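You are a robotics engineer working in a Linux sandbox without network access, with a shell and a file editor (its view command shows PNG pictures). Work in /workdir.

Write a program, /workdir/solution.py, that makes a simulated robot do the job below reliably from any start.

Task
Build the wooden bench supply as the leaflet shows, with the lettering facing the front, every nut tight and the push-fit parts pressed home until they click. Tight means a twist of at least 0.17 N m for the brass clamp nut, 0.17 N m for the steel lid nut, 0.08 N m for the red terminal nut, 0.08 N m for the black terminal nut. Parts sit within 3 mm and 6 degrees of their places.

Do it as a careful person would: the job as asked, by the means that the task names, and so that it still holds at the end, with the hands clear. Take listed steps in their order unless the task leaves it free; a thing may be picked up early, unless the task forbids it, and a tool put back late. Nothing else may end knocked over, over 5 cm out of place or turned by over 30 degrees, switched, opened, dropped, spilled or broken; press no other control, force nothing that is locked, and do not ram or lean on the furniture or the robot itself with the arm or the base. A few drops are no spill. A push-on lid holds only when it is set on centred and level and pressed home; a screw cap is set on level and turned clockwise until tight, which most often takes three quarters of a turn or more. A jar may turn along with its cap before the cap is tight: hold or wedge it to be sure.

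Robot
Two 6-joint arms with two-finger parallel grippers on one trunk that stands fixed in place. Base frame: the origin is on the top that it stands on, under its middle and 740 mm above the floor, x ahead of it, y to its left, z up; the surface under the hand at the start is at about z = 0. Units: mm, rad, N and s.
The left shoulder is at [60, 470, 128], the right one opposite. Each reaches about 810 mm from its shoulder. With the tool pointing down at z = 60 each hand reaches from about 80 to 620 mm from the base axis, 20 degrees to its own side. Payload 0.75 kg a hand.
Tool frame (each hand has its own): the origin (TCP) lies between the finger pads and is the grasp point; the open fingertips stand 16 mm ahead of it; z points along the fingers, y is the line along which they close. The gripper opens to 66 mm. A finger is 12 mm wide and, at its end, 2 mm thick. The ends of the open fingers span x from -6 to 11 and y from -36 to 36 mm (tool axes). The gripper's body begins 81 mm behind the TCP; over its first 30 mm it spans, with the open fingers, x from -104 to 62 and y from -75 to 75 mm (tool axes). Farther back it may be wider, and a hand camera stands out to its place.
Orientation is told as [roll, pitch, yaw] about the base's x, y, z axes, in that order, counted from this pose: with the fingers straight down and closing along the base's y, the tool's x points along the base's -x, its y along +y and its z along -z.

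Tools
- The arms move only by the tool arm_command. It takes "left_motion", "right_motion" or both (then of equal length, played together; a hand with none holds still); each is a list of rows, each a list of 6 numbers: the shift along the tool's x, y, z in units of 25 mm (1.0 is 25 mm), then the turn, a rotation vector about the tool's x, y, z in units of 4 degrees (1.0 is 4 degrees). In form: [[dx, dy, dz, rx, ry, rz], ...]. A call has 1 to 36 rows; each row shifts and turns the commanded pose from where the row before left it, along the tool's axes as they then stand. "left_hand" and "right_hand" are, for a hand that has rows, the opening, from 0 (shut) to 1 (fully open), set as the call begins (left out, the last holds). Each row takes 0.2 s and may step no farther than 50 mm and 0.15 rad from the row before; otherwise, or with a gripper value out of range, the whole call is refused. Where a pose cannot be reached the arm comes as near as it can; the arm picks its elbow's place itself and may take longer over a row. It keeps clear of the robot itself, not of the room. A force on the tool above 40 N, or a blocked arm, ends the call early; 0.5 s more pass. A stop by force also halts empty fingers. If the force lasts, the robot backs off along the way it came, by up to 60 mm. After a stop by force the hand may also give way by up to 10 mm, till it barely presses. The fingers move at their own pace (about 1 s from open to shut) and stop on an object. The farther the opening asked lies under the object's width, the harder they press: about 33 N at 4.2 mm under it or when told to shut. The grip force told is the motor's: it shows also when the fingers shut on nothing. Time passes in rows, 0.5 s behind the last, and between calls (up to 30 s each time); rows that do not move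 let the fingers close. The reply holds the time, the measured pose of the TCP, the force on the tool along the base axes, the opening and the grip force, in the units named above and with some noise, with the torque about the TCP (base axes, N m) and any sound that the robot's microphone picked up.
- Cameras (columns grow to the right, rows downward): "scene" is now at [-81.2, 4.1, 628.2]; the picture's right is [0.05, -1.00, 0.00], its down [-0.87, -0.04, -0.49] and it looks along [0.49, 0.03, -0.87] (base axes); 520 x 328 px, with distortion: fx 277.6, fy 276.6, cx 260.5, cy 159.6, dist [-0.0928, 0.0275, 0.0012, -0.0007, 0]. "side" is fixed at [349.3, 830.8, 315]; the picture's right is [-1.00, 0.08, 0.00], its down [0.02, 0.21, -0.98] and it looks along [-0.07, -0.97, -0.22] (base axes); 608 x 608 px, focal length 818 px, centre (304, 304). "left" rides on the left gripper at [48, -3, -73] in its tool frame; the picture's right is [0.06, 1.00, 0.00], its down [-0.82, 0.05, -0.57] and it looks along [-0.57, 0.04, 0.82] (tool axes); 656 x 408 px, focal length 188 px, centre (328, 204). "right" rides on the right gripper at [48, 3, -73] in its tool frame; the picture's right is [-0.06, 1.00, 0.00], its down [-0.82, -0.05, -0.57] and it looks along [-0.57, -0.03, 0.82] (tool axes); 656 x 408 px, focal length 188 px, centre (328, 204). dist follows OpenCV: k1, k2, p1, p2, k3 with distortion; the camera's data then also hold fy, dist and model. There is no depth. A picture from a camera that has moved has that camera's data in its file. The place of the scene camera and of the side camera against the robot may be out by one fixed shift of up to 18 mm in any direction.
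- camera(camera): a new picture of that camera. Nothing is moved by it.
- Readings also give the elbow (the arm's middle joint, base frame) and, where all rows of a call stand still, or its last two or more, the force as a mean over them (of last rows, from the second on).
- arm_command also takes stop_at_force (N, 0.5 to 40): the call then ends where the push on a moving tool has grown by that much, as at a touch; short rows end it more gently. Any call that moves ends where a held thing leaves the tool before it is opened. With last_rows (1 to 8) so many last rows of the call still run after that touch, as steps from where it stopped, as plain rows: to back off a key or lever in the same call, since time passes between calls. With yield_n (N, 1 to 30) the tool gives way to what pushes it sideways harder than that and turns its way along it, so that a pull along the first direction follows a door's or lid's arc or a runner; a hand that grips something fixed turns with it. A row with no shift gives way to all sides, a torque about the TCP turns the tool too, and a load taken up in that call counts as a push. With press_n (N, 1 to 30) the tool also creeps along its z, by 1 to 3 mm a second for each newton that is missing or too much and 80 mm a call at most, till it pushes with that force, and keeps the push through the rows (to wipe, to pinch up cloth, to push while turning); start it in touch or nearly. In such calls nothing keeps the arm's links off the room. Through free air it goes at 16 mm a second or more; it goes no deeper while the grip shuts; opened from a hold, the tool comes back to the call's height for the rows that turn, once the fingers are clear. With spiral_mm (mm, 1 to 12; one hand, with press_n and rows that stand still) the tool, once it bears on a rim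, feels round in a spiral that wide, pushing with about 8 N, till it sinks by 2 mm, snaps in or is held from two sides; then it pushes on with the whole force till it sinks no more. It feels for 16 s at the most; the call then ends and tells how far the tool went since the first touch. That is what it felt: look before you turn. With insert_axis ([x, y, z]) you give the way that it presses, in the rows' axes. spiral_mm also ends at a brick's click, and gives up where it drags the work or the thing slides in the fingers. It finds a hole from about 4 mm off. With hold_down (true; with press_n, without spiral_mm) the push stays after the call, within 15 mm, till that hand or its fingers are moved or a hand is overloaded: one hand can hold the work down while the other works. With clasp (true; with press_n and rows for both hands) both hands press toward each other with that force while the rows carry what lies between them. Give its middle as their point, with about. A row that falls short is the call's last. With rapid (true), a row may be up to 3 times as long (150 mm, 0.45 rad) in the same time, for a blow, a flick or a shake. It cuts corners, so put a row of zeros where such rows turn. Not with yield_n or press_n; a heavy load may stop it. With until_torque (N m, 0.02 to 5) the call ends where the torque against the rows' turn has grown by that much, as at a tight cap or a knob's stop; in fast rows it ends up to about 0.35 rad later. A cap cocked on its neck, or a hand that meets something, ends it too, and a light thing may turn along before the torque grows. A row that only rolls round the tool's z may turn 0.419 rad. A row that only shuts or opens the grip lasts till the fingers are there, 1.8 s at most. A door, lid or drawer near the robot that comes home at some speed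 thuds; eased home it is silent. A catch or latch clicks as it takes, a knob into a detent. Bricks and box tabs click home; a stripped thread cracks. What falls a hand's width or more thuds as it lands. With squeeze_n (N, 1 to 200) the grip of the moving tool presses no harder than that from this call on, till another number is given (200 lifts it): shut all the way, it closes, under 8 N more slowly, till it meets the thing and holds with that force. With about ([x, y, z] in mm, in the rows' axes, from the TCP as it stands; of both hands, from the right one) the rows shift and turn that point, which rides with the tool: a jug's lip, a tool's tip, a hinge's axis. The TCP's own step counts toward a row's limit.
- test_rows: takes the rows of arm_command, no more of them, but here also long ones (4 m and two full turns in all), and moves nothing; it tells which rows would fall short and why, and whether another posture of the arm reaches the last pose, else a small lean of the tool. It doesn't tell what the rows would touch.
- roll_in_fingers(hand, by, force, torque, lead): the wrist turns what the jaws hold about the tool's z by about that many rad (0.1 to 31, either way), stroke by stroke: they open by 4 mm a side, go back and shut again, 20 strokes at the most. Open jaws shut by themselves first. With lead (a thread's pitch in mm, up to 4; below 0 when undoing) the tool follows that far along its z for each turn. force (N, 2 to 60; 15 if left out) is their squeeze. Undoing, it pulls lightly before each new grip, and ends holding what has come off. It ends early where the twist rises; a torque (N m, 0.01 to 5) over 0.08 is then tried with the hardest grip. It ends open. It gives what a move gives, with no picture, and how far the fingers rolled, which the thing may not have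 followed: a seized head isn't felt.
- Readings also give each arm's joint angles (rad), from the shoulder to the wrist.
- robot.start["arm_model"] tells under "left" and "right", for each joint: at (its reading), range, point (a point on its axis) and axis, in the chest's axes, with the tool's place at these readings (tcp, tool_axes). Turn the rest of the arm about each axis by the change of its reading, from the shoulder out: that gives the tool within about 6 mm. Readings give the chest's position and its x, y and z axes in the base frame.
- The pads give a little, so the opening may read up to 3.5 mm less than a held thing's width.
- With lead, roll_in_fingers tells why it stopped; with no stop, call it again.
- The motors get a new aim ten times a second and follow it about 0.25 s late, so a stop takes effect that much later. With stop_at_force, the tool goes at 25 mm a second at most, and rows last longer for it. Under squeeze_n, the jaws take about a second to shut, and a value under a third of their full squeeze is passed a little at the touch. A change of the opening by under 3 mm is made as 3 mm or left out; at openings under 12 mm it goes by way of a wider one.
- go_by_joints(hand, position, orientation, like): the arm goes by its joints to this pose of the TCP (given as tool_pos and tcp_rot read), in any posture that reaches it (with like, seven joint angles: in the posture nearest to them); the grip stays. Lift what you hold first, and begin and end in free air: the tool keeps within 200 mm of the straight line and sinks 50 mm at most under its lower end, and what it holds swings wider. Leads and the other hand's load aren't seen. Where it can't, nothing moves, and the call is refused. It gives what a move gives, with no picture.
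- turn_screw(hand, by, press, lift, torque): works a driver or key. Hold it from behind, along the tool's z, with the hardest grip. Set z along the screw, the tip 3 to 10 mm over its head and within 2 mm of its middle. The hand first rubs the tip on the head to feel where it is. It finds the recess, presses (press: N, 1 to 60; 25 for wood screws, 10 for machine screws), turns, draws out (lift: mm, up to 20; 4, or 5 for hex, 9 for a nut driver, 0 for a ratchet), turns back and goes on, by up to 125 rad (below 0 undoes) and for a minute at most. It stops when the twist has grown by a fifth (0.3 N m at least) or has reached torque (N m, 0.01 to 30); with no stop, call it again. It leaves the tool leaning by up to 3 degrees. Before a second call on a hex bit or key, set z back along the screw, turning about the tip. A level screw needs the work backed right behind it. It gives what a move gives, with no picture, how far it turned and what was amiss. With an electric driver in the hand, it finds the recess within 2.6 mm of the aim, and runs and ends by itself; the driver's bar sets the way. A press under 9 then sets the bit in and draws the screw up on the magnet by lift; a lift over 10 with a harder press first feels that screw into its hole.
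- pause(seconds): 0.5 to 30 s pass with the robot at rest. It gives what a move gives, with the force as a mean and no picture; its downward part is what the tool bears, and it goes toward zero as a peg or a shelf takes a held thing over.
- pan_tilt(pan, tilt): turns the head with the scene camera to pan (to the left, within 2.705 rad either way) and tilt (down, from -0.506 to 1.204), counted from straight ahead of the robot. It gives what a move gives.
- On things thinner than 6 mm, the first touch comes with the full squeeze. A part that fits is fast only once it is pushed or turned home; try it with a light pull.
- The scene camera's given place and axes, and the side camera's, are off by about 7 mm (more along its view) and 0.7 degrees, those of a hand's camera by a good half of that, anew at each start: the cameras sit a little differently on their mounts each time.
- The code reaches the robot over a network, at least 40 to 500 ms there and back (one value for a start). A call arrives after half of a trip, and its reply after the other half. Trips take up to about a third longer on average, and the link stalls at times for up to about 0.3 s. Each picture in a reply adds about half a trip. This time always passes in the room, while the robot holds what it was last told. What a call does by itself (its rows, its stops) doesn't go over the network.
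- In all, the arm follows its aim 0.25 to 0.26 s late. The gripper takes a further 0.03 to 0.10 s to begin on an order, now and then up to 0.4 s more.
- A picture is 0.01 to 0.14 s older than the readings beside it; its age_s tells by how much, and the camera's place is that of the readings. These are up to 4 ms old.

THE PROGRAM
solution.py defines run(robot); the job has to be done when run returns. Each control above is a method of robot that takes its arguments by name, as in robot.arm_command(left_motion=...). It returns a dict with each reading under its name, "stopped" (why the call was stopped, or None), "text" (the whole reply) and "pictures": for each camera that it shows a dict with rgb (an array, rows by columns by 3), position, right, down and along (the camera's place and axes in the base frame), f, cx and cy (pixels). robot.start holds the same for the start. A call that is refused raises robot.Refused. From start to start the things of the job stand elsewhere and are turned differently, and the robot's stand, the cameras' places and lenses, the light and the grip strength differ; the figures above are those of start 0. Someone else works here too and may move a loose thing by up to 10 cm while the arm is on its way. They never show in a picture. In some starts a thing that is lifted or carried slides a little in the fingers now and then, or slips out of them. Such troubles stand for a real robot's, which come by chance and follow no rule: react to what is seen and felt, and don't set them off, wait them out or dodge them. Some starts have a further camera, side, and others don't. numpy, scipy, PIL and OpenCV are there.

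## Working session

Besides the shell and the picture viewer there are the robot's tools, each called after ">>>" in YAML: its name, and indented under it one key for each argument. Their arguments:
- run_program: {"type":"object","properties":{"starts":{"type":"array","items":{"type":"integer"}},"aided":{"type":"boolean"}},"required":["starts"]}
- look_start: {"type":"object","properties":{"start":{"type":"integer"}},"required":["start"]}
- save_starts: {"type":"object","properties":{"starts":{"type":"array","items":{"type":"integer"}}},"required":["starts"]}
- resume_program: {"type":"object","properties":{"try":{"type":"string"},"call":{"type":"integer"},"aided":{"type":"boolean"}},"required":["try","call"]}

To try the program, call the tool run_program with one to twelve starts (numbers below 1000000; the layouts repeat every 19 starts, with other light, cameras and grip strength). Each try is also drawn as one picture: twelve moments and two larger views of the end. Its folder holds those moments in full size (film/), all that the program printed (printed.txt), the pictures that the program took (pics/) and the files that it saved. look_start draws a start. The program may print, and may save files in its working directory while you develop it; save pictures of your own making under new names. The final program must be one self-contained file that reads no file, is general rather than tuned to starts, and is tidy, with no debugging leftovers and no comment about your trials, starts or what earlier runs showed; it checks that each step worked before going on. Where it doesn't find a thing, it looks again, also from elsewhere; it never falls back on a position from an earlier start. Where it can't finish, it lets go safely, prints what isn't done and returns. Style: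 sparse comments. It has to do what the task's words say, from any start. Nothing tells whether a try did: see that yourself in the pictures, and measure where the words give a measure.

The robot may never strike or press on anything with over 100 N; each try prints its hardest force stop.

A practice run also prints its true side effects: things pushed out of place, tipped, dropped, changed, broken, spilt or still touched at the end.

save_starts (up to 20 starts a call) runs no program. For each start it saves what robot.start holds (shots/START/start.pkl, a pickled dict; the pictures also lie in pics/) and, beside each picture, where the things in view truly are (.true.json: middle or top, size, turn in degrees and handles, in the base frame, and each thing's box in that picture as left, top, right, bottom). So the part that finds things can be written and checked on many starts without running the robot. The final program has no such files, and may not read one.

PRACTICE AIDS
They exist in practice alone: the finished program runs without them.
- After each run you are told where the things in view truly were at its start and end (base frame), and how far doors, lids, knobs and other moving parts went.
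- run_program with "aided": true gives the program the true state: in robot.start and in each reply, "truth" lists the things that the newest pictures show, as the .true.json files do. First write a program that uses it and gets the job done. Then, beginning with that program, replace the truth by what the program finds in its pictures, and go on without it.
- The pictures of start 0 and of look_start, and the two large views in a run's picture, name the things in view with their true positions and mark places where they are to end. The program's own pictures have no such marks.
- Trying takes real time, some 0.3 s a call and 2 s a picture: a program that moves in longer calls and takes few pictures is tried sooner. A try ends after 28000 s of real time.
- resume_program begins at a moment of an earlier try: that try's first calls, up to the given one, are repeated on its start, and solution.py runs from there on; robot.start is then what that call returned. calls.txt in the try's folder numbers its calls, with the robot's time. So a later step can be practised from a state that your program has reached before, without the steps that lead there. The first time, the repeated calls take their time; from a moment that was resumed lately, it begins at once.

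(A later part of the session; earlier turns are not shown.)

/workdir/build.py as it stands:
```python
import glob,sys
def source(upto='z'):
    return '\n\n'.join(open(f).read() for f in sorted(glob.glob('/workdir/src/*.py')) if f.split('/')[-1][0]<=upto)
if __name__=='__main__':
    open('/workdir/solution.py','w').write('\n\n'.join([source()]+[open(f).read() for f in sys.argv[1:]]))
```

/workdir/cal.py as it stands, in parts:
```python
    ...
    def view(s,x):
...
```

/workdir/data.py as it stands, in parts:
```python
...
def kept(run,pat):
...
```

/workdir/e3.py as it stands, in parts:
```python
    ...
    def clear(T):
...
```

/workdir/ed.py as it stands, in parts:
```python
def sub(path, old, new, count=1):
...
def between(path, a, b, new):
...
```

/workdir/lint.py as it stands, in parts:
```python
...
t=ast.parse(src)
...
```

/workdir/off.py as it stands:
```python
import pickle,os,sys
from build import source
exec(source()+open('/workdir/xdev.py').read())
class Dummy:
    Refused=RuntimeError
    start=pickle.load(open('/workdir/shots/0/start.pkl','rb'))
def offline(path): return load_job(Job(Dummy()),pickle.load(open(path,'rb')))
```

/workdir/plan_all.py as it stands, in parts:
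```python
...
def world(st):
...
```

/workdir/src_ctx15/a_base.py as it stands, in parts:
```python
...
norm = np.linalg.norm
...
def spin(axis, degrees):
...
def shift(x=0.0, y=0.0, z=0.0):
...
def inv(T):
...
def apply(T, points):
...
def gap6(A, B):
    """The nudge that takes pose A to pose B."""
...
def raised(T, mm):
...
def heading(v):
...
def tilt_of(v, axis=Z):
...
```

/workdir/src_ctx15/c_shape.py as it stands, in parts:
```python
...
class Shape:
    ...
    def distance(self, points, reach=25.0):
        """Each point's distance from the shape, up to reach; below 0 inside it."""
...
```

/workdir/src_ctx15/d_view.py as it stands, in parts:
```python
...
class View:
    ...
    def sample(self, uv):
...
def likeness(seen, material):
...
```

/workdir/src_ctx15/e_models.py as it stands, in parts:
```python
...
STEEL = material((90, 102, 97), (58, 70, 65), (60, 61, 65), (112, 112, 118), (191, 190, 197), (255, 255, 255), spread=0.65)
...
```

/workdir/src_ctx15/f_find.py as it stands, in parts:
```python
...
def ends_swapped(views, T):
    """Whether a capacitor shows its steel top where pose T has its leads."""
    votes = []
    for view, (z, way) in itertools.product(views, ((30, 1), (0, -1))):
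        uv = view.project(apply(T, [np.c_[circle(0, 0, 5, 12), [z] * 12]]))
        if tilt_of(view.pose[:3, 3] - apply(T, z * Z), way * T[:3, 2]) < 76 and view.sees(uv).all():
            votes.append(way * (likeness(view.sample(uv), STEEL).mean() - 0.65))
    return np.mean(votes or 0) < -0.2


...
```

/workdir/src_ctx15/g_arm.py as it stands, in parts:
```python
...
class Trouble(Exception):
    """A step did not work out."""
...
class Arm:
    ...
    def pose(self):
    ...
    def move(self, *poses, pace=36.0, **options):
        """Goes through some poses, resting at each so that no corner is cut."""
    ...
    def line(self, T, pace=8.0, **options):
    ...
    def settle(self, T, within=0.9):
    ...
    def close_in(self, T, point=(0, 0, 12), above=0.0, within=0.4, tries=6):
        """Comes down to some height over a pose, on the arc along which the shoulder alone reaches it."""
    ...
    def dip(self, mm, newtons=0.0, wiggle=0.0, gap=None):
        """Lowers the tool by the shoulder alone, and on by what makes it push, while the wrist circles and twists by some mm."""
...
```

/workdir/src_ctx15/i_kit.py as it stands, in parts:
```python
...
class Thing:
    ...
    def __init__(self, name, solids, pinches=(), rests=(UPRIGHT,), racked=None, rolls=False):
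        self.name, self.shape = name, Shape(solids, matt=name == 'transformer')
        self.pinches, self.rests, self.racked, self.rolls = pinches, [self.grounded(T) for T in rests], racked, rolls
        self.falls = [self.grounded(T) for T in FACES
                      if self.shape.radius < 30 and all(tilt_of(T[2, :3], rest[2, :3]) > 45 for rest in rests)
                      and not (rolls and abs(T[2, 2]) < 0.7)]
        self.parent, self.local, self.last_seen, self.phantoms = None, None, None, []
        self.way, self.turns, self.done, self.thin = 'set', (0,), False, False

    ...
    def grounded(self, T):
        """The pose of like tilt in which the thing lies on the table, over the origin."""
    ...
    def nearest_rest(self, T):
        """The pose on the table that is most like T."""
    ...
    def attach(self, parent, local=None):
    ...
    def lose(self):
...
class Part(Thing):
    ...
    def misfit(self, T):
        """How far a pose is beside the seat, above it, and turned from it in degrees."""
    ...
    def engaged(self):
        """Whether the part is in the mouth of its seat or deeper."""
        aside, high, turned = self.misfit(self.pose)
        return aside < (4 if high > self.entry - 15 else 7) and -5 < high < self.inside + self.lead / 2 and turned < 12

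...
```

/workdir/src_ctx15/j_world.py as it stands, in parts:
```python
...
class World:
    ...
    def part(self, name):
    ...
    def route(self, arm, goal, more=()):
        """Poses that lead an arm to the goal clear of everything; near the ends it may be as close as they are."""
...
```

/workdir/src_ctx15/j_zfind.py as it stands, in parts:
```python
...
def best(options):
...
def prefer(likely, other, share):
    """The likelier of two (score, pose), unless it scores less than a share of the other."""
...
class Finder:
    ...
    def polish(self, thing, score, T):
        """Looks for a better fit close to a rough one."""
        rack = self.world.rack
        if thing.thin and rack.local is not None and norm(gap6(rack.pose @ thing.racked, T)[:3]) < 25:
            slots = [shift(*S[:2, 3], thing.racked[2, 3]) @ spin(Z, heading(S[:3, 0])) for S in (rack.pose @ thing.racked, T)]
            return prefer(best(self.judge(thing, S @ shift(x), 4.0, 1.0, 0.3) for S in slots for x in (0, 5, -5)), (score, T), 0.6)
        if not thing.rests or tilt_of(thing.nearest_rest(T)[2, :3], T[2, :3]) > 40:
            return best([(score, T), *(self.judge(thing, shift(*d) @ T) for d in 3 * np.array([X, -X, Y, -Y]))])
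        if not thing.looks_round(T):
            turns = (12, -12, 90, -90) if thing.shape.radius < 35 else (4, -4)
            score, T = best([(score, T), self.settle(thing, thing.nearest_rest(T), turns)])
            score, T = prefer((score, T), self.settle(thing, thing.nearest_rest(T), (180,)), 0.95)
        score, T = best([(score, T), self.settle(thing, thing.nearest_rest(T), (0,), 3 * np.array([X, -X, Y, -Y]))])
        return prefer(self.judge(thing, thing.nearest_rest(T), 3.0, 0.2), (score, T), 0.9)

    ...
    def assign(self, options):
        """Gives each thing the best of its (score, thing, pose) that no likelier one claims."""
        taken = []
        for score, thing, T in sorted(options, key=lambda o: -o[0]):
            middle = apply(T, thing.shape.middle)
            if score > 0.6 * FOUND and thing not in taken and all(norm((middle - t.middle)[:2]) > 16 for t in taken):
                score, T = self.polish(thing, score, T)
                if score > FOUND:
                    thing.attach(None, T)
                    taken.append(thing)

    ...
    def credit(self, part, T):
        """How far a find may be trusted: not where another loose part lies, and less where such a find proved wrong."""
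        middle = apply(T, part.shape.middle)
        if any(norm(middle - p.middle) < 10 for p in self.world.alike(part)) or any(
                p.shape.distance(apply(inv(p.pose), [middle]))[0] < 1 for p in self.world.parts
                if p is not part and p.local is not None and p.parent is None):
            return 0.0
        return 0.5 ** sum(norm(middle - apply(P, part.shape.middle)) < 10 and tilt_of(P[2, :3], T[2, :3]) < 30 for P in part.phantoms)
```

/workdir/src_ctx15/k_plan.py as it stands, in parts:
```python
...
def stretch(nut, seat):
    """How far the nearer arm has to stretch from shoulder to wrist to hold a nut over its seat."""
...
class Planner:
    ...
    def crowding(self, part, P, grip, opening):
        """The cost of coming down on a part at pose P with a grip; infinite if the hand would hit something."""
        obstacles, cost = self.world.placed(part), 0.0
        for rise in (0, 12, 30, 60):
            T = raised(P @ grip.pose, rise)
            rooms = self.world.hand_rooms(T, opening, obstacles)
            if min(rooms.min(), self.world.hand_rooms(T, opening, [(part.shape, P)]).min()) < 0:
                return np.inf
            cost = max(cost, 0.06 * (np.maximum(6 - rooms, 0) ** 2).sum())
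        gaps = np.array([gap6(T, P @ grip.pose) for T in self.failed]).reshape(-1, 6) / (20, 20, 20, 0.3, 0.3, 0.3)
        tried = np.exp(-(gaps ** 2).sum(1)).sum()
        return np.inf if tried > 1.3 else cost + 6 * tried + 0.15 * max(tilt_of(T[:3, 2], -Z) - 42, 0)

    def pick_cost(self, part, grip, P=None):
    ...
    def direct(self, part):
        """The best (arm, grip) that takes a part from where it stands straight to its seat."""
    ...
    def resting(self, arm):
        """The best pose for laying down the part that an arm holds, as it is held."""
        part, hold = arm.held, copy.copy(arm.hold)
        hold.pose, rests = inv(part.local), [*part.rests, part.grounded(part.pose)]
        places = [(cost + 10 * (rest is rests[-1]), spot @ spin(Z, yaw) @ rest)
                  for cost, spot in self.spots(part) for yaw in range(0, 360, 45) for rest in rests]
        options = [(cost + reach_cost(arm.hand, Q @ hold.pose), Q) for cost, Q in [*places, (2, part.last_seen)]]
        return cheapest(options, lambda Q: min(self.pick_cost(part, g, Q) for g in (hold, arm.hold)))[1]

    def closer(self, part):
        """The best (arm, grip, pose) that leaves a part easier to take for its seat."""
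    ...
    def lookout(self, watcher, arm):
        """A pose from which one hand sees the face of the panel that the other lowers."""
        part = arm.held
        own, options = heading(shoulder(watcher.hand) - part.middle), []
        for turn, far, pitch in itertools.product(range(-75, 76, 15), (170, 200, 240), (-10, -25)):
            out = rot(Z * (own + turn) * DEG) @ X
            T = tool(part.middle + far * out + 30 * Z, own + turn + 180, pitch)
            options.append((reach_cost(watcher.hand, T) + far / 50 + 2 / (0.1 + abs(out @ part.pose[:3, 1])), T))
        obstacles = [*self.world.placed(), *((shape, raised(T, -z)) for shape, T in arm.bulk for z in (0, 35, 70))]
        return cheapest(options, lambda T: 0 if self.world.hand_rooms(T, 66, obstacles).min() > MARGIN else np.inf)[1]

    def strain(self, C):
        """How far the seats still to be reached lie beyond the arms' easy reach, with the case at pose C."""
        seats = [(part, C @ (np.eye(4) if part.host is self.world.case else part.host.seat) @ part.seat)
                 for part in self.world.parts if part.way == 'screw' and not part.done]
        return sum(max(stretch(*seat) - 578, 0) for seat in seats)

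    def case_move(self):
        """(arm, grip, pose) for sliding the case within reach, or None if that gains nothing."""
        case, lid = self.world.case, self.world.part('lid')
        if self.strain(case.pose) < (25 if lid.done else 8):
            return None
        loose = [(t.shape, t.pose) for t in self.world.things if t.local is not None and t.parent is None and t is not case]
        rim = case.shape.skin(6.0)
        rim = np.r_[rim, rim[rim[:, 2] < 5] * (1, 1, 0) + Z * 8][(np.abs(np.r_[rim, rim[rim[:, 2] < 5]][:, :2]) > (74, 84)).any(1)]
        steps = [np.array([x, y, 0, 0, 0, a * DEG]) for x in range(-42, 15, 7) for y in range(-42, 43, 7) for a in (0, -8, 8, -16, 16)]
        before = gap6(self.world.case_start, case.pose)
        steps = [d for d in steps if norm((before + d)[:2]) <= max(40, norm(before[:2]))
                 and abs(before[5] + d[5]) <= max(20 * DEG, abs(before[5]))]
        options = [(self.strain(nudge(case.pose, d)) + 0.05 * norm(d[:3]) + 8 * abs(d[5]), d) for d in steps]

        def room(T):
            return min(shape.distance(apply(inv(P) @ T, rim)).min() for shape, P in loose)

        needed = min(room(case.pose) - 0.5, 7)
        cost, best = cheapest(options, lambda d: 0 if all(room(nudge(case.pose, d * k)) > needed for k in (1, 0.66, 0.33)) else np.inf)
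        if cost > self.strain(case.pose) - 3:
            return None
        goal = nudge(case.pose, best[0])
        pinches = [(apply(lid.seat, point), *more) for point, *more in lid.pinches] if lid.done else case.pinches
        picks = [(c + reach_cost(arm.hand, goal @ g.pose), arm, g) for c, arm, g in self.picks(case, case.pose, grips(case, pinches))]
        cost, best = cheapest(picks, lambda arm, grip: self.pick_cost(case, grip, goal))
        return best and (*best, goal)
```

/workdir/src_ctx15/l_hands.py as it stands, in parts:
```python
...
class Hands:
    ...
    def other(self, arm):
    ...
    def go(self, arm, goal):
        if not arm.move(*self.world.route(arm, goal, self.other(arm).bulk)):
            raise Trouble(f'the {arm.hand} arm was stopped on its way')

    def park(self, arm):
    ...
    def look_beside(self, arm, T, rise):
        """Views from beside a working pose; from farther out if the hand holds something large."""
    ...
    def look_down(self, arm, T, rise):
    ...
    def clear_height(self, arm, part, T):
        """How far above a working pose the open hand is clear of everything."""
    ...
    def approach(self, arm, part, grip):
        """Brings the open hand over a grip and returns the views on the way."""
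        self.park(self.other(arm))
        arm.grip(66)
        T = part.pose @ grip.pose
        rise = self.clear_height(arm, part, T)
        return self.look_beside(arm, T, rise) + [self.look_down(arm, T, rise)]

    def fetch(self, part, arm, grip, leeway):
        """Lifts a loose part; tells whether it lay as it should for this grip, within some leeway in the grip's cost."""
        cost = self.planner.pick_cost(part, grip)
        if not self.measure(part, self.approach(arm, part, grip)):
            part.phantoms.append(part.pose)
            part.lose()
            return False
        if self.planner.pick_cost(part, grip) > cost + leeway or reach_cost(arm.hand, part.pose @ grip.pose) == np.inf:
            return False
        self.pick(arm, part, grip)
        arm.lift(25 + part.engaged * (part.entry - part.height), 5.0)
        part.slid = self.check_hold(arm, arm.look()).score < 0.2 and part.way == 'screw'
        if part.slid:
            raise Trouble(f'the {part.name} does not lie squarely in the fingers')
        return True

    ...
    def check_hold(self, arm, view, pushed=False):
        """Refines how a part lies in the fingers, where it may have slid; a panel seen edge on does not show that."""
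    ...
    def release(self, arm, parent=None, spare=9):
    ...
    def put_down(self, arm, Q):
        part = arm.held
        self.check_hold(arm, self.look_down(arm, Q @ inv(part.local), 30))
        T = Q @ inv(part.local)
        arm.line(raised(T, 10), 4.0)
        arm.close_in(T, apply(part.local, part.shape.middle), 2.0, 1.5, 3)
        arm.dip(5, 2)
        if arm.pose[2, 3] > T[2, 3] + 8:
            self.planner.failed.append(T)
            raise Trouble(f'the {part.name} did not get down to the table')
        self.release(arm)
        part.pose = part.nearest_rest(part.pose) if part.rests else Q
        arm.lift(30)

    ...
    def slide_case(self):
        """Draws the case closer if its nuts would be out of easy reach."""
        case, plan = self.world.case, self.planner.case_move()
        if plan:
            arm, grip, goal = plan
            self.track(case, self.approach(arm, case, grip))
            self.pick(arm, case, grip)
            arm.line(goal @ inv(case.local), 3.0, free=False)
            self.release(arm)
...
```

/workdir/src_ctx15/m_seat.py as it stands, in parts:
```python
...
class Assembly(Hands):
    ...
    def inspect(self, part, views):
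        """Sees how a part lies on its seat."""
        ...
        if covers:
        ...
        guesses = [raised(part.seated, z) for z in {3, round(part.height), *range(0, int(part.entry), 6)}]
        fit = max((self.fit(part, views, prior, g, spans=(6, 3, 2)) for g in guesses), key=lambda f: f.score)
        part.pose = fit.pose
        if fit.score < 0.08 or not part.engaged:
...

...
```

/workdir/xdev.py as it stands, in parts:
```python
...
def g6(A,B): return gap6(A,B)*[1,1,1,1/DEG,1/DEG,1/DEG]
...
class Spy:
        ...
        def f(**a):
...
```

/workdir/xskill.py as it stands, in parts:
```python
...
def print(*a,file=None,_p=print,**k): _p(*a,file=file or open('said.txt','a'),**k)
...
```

View /workdir/v/a.png

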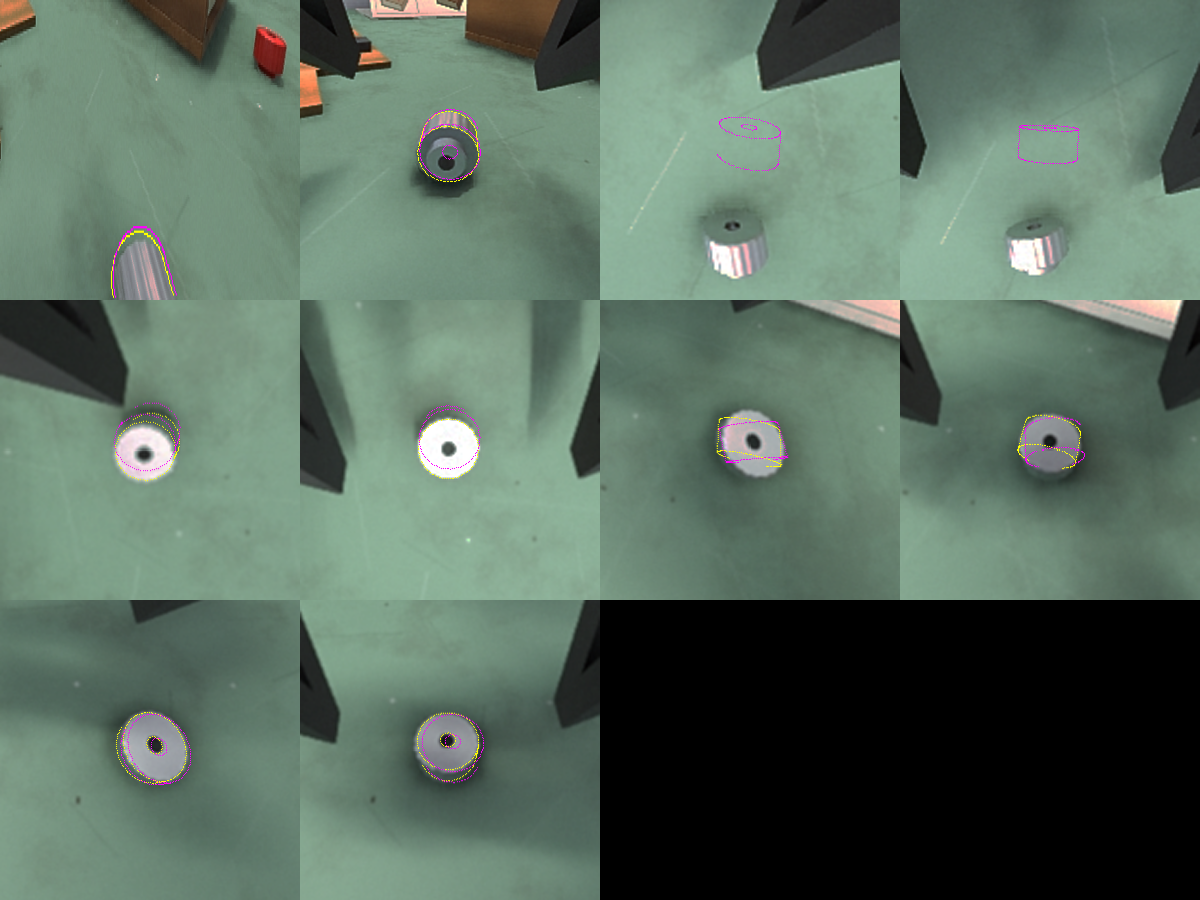

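```bash
cd /workdir; grep -n "def nut_solids" -A6 src/e_models.py; cat ed.py | head -20; cat > t.py <<'E'
from ed import *
# a move that ends a little short is good enough; ways that fail are remembered
sub('l_',"""        if not arm.move(*self.world.route(arm, goal, self.other(arm).bulk)):
            raise Trouble(f'the {arm.hand} arm was stopped on its way')
""","""        if not arm.move(*self.world.route(arm, goal, self.other(arm).bulk)) and norm(gap6(arm.pose, goal)[:3]) > 15:
            raise Trouble(f'the {arm.hand} arm was stopped on its way')

    @contextlib.contextmanager
    def trying(self, T):
        \"\"\"Makes later plans shun a working pose if the work there does not succeed.\"\"\"
        try:
            yield
        except Trouble:
            self.planner.failed.append(T)
            raise
""")
sub('l_',"""        rise = self.clear_height(arm, part, T)
        return self.look_beside(arm, T, rise) + [self.look_down(arm, T, rise)]
""","""        rise = self.clear_height(arm, part, T)
        with self.trying(T):
            return self.look_beside(arm, T, rise) + [self.look_down(arm, T, rise)]
""")
between('l_',"        part = arm.held\n        self.check_hold(arm, self.look_down(arm, Q @ inv(part.local), 30))","        self.release(arm)\n        part.pose = part.nearest_rest","""        part = arm.held
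        with self.trying(Q @ inv(part.local)):
            self.check_hold(arm, self.look_down(arm, Q @ inv(part.local), 30))
            T = Q @ inv(part.local)
            arm.line(raised(T, 10), 4.0)
            arm.close_in(T, apply(part.local, part.shape.middle), 2.0, 1.5, 3)
            arm.dip(5, 2)
            if arm.pose[2, 3] > T[2, 3] + 8:
                raise Trouble(f'the {part.name} did not get down to the table')
""")
sub('k_',"""        tried = np.exp(-(gaps ** 2).sum(1)).sum()
        return np.inf if tried > 1.3 else cost + 6 * tried + 0.15 * max(tilt_of(T[:3, 2], -Z) - 42, 0)
""","""        tried, slant = np.exp(-(gaps ** 2).sum(1)).sum(), tilt_of(T[:3, 2], -Z)
        return np.inf if tried > 1.3 or slant > 70 else cost + 6 * tried + 0.15 * max(slant - 42, 0)
""")
sub('k_',"""        hold.pose, rests = inv(part.local), [*part.rests, part.grounded(part.pose)]
""","""        lying = [part.grounded(part.nearest_rest(part.pose))] if part.rolls else []
        hold.pose, rests = inv(part.local), [*part.rests, *lying, part.grounded(part.pose)]
""")
sub('f_',"""    \"\"\"Whether a capacitor shows its steel top where pose T has its leads.\"\"\"""","""    \"\"\"Whether a capacitor shows its bright top where pose T has its dark end with the leads.\"\"\"""")
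sub('f_',"""            votes.append(way * (likeness(view.sample(uv), STEEL).mean() - 0.65))
    return np.mean(votes or 0) < -0.2
""","""            votes.append(way * np.clip((np.median(view.sample(uv)[..., 1]) - 68) / 30, -1, 1))
    return np.mean(votes or 0) < -0.4
""")
sub('j_z',"""        score, T = best([(score, T), self.settle(thing, thing.nearest_rest(T), (0,), 3 * np.array([X, -X, Y, -Y]))])
""","""        if thing.name == 'capacitor' and abs(T[2, 2]) < 0.5:
            score, T = prefer((score, T), best(self.settle(thing, T @ spin(Z, a)) for a in (40, -40, 80, -80)), 0.85)
        score, T = best([(score, T), self.settle(thing, thing.nearest_rest(T), (0,), 3 * np.array([X, -X, Y, -Y]))])
""")
sub('j_z',"""                    thing.attach(None, T)
""","""                    thing.attach(None, raised(T, max(-apply(T, thing.shape.corners)[:, 2].min(), 0)))
""")
sub('j_z',"""and less where such a find proved wrong.\"\"\"""","""and less where finds have led nowhere.\"\"\"""")
sub('j_z',"""        return 0.5 ** sum(norm(middle - apply(P, part.shape.middle)) < 10 and tilt_of(P[2, :3], T[2, :3]) < 30 for P in part.phantoms)
""","""        wrong = sum(norm(middle - apply(P, part.shape.middle)) < 10 and abs(P[2, :3] @ T[2, :3]) > 0.85 for P in part.phantoms)
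        return 0.6 ** wrong * 0.8 ** sum(norm(middle - point) < 15 for point in part.snags)
""")
sub('i_',"""        self.parent, self.local, self.last_seen, self.phantoms = None, None, None, []
""","""        self.parent, self.local, self.last_seen, self.phantoms, self.snags = None, None, None, [], []
""")
sub('l_',"""            part.phantoms.append(part.pose)
            part.lose()
            self.planner.failed.clear()
""","""            part.snags.append(part.middle)
            part.lose()
            self.planner.failed.clear()
""")
E
python3 t.py; python3 build.py; python3 lint.py
```

```text
123:def nut_solids(r, foot, height, colour):
124-    return [rod(0, 0, 0.55 * r, 0, foot, colour, weight=0), rod(0, 0, r, foot, height, colour), decal(circle(0, 0, 2.65, 12), height, HOLE)]
125-
126-
127-def knob_solids():
128-    return [rod(0, 0, 10.85, 0, 17, WHITE), decal(circle(0, 0, 3, 12), 0, HOLE).moved(UPSIDE_DOWN)]
129-
def sub(path, old, new, count=1):
    path='/workdir/src/'+[f for f in __import__('os').listdir('/workdir/src') if f.startswith(path)][0]
    s=open(path).read(); assert old in s,(path,old); open(path,'w').write(s.replace(old,new,count))
def between(path, a, b, new):
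    path='/workdir/src/'+[f for f in __import__('os').listdir('/workdir/src') if f.startswith(path)][0]
    s=open(path).read(); i=s.index(a); j=len(s) if b is None else s.index(b,i+1); open(path,'w').write(s[:i]+new+s[j:])
undefined []
unused ['run']
long [] lines 2565
```

```bash
cd /workdir; cat > t.py <<'E'
from ed import *
between('k_',"    def strain(self, C):","    def case_move(self):",'''    def strain(self, C):
        """How far a case at pose C has its seats beyond easy reach, and how closely it hems in parts that could not be taken."""
        case, left = self.world.case, [part for part in self.world.parts if not part.done]
        seats = [(part, C @ (np.eye(4) if part.host is case else part.host.seat) @ part.seat) for part in left if part.way == 'screw']
        gaps = [case.shape.distance(apply(inv(C), [part.middle]), 100.0)[0] - part.shape.radius
                for part in left if len(part.snags) > 1 and part.local is not None]
        return sum(max(stretch(*seat) - 578, 0) for seat in seats) + sum(2 * max(35 - gap, 0) for gap in gaps)

''')
sub('k_','''"""(arm, grip, pose) for sliding the case within reach, or None if that gains nothing."""''','''"""(arm, grip, pose) for sliding the case to a better place, or None if that gains nothing."""''')
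sub('l_','''"""Draws the case closer if its nuts would be out of easy reach."""''','''"""Slides the case if its nuts would be out of easy reach or it stands in the way."""''')
sub('m_',"""        fit = max((self.fit(part, views, prior, g, spans=(6, 3, 2)) for g in guesses), key=lambda f: f.score)
""","""        if part.name == 'board':
            guesses += [part.seated @ shift(z=1 + 0.8 * abs(a)) @ spin(Y, a) for a in (4, -4, 8, -8)]
        fit = max((self.fit(part, views, prior, g, spans=(6, 3, 2)) for g in guesses), key=lambda f: f.score)
""")
E
python3 t.py; python3 build.py; python3 lint.py; cat > t.py <<'E'
from data import *
import off,glob
j=off.offline('runs/043_start206/ck_done8.pkl');W=j.world;p=W.parts[9];P=j.planner
p.snags=[p.middle]*2;print(W.case_start[:2,3],heading(W.case_start[:3,0]),P.strain(W.case.pose));m=P.case_move();print(m and (m[0].hand,off.g6(W.case.pose,m[2])))
if m: W.case.pose=m[2];print(P.direct(p)[0],P.closer(p)[0])
for r in ['043_start206']+[r.split('/')[-1] for r in sorted(glob.glob('runs/04[23]_start*'))][:14]:
  for d in kept(r,'inspect_board')[:2]:
    j=off.offline(f'runs/{r}/ck_done2.pkl');W=j.world;b=W.parts[3];W.case.pose=d['poses'][0];b.attach(W.case,b.seat);j.track=lambda *a,**k:None
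    try: s=j.inspect(b,d['views']).score;print(r,d['file'][:4],round(s,2),off.g6(np.eye(4),inv(b.seated)@b.pose),b.engaged,[(t['tilt'],t['centre'][2]) for t in d['truth'] if 'board' in t['name']])
    except off.Trouble as e: print(r,d['file'][:4],e,off.g6(np.eye(4),inv(b.seated)@b.last_seen))
E
python3 t.py
```

```text
undefined []
unused ['run']
long [] lines 2569
[293.6 -11.3] -87.60488255208259 60.934081740535305
('right', array([-28., -14.,   0.,   0.,   0.,   0.]))
1.5172965765503554 0.3856499921042917
043_start206 0434 the board is not on its seat [ 2.7 -0.3  8.1 -0.5 -7.9 -0.1]
043_start206 0530 0.58 [0.2 0.2 1.1 0.2 0.8 0.3] True [(1, 29.0)]
042_start173 0426 0.5 [0.4 0.1 0.5 0.  0.6 0.2] True [(0, 28.0)]
042_start174 0423 0.55 [ 0.5  1.6  0.7 -1.2  0.2  0.1] True [(1, 29.0)]
042_start175 0392 0.63 [-0.  -0.   0.8  0.1  1.1 -0.6] True [(1, 29.0)]
042_start176 0373 0.48 [-2.3 -1.9  0.9 -0.5 -0.2 -0.2] True [(0, 28.0)]
042_start176 0378 0.43 [-2.4 -0.2  2.7  0.5 -0.3  0.3] True [(0, 28.0)]
042_start177 0457 0.52 [ 0.1 -0.1  1.1  2.2  1.2  0.3] True [(2, 30.0)]
042_start177 0463 0.54 [ 0.4 -0.4  0.4  2.5  1.1  0.3] True [(2, 30.0)]
042_start179 0351 0.59 [ 0.  -0.3  0.9  2.1  1.3 -0.4] True [(2, 29.0)]
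042_start179 0357 0.62 [ 0.2  0.3  1.   1.6  1.3 -0.4] True [(2, 29.0)]
042_start181 0423 0.62 [ 0.6  0.4  0.5  0.6  1.  -0. ] True [(1, 29.0)]
042_start183 0379 0.64 [-0.   0.2  1.7 -0.1  2.1 -0.4] True [(2, 30.0)]
042_start183 0384 0.63 [ 0.2 -0.7  2.3 -0.3  2.2 -0.3] True [(2, 30.0)]
042_start185 0404 0.54 [ 0.2 -0.2  1.4  0.4  1.9  0.1] True [(2, 30.0)]
042_start186 0343 0.5 [ 0.2 -0.1 -0.2  0.1  0.3 -0.2] True [(0, 28.0)]
042_start187 0350 0.53 [-0.2 -0.2  1.2 -0.7  0.7 -0.4] True [(1, 29.0)]
042_start188 0433 0.57 [-0.7 -0.1  1.5 -0.6  1.6 -0.7] True [(2, 30.0)]
043_start190 0393 0.63 [ 0.1 -0.3  1.8  1.2  1.8 -0.5] True [(2, 30.0)]
043_start192 0408 0.55 [ 0.5  0.5  2.3 -0.3  2.4 -0. ] True [(3, 30.0)]
043_start192 0414 0.51 [ 1.7 -0.1  2.5 -0.6  2.9  0.3] True [(3, 30.0)]
```

```bash
cd /workdir; cat > t.py <<'E'
from ed import *
sub('i_','''        """Whether the part is in the mouth of its seat or deeper."""
        aside, high, turned = self.misfit(self.pose)
''','''        """Whether the part is in the mouth of its seat or deeper; the board may hang on one of its pins."""
        aside, high, turned = self.misfit(self.pose)
        high -= 40 * abs(self.pose[2, 0]) * (self.name == 'board' and high > 4)
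''')
E
python3 t.py; python3 build.py; python3 lint.py; cat pall.sh; (time bash pall.sh) 2>&1 | tail -30 | cut -c1-220
```

```text
undefined []
unused ['run']
long [] lines 2570
cd /workdir; export OMP_NUM_THREADS=1 OPENBLAS_NUM_THREADS=1; (python3 plan_all.py 0 1 2 3 4 5 6 7 8 9 > v/d1.txt 2>&1 & python3 plan_all.py 10 11 12 13 14 15 16 17 18 > v/d2.txt 2>&1; wait); cat v/d1.txt v/d2.txt
0 strain 0 tran:l1 disc:l1 bras:l1 boar:l2 heat:Hl0 capa:Hl0 back:l1 fron:l0 lid:r0 lid :l0 lid :r0 outl:Sr5Ur3l2 volt:r2 swit:Ur3r2 knob:r3 15s
1 strain 0 tran:l0 disc:l8 bras:l2 boar:l1 heat:Hl0 capa:Hl0 back:l0 fron:l0 lid:r1 lid :l0 lid :l0 outl:Sr3Ur3r2 volt:Ul3l2 swit:Ul4l2 knob:r0 77s
2 strain 30 -> 0 [-28. -21.   0.] tran:r0 disc:l4 bras:Ul0r0 boar:l2 heat:Hl0 capa:Hl0 back:l4 fron:l2 lid:r0 lid :r0 lid :Ur2r0 outl:Ur5r2 volt:r2 swit:Sr2Ur3r2 knob:r1 20s
3 strain 35 -> 0 [-21. -21.  -8.] tran:l0 disc:l1 bras:l0 boar:l1 heat:Hl0 capa:Hl0 back:l1 fron:l0 lid:r2 lid :l0 lid :Ur3r0 outl:Ur6l2 volt:Ur3l2 swit:Sr1Ur2l2 knob:r0 19s
4 strain 23 -> 0 [-14. -21.   0.] tran:r0 disc:l4 bras:Ul0r0 boar:r1 heat:Hl0 capa:Hl0 back:l6 fron:l2 lid:r0 lid :Ul3r0 lid :r0 outl:Ur4r2 volt:r4 swit:Sr4Ur3r2 knob:r0 18s
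5 strain 0 tran:l2 disc:l1 bras:l1 boar:l1 heat:Hl0 capa:Hr0 back:l2 fron:l0 lid:r0 lid :l0 lid :r0 outl:Ur4l2 volt:r5 swit:Sl3Ul3r2 knob:l1 23s
6 strain 35 -> 0 [-28. -28.   0.] tran:r0 disc:l5 bras:r0 boar:l3 heat:Hl0 capa:Hl0 back:l6 fron:l2 lid:r0 lid :r1 lid :Ur4r0 outl:Sr3Ur3r2 volt:r2 swit:Ur3r2 knob:r0 17s
7 strain 6 tran:r0 disc:l3 bras:r0 boar:l1 heat:Hl0 capa:Hl0 back:l4 fron:l1 lid:r0 lid :Ul1r0 lid :r0 outl:Ur6r2 volt:r2 swit:Sr2Ur3r2 knob:r2 16s
8 strain 0 tran:r0 disc:l1 bras:r0 boar:l1 heat:Hl0 capa:Hl0 back:l1 fron:l2 lid:r1 lid :r0 lid :r0 outl:Sr6Ur3r2 volt:r3 swit:Ur4r2 knob:r0 14s
9 strain 0 tran:r0 disc:l2 bras:r0 boar:l1 heat:Hl0 capa:Hl0 back:l2 fron:l1 lid:r0 lid :r0 lid :r0 outl:Ur4r2 volt:r2 swit:Ur3r2 knob:r0 25s
10 strain 8 tran:r1 disc:l3 bras:Ul1r0 boar:Ul4l0 heat:Hl0 capa:Hl0 back:l4 fron:l0 lid:r1 lid :Ul3r0 lid :r0 outl:Ur3r2 volt:r3 swit:Sr2Ur3r2 knob:r0 15s
11 strain 0 tran:l1 disc:l2 bras:r1 boar:l2 heat:Hl0 capa:Hr0 back:l1 fron:l2 lid:r1 lid :l0 lid :r0 outl:Sr5Ur3r2 volt:r3 swit:Sr2Ur3r2 knob:r0 26s
12 strain 37 -> 0 [-21. -21.  -8.] tran:l0 disc:l1 bras:l0 boar:l1 heat:Hl0 capa:Hl0 back:l2 fron:l0 lid:r2 lid :l1 lid :Ur3r0 outl:Ur4l2 volt:Ur4l2 swit:Ur3l2 knob:r0 16s
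13 strain 0 tran:l0 disc:l8 bras:l0 boar:l1 heat:Hl0 capa:Hl0 back:l1 fron:l0 lid:r0 lid :l0 lid :r0 outl:Sr4Ur3l2 volt:r2 swit:Ul3l2 knob:r0 69s
14 strain 18 -> 0 [-28.   7.   0.] tran:r0 disc:l2 bras:Ul2r0 boar:l1 heat:Hr0 capa:Hl0 back:l2 fron:l0 lid:r1 lid :Ur1l0 lid :r0 outl:Ur10l3 volt:r2 swit:Sr4Ur3r2 knob:r1 18s
15 strain 9 -> 0 [  0. -14.   0.] tran:l0 disc:l1 bras:l0 boar:l1 heat:Hl0 capa:Hl0 back:l1 fron:l0 lid:r2 lid :l0 lid :r0 outl:Sl4Ul3l2 volt:r4 swit:Ur2l2 knob:r0 17s
16 strain 0 tran:l0 disc:l1 bras:l0 boar:l1 heat:Hr0 capa:Hl0 back:l2 fron:l0 lid:r0 lid :Ul1l0 lid :Ur4r0 outl:Ul7l2 volt:r2 swit:Sr3Ur3r2 knob:r0 21s
17 strain 22 -> 0 [-14. -21.   0.] tran:l0 disc:l1 bras:l0 boar:l1 heat:Sl5Hr0 capa:Hl0 back:l1 fron:l0 lid:r1 lid :l0 lid :Ur4r0 outl:Ul4l2 volt:r3 swit:Ur3r2 knob:r0 18s
18 strain 36 -> 0 [-28.  -7.  -8.] tran:l0 disc:l2 bras:l0 boar:l1 heat:Hl0 capa:Hl0 back:l2 fron:l0 lid:r2 lid :l0 lid :Ul4r0 outl:Ur3l2 volt:Ur2l2 swit:Ul4r2 knob:r0 32s

real	4m3.592s
user	7m21.590s
sys	0m30.740s
```

```bash
cd /workdir; rm -f resume.txt; python3 build.py; python3 lint.py; grep -n "truth\|open(\|pickle" solution.py; cp solution.py v/sol_044.py; cp -r src src_044
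```

```text
undefined []
unused ['run']
long [] lines 2570
```

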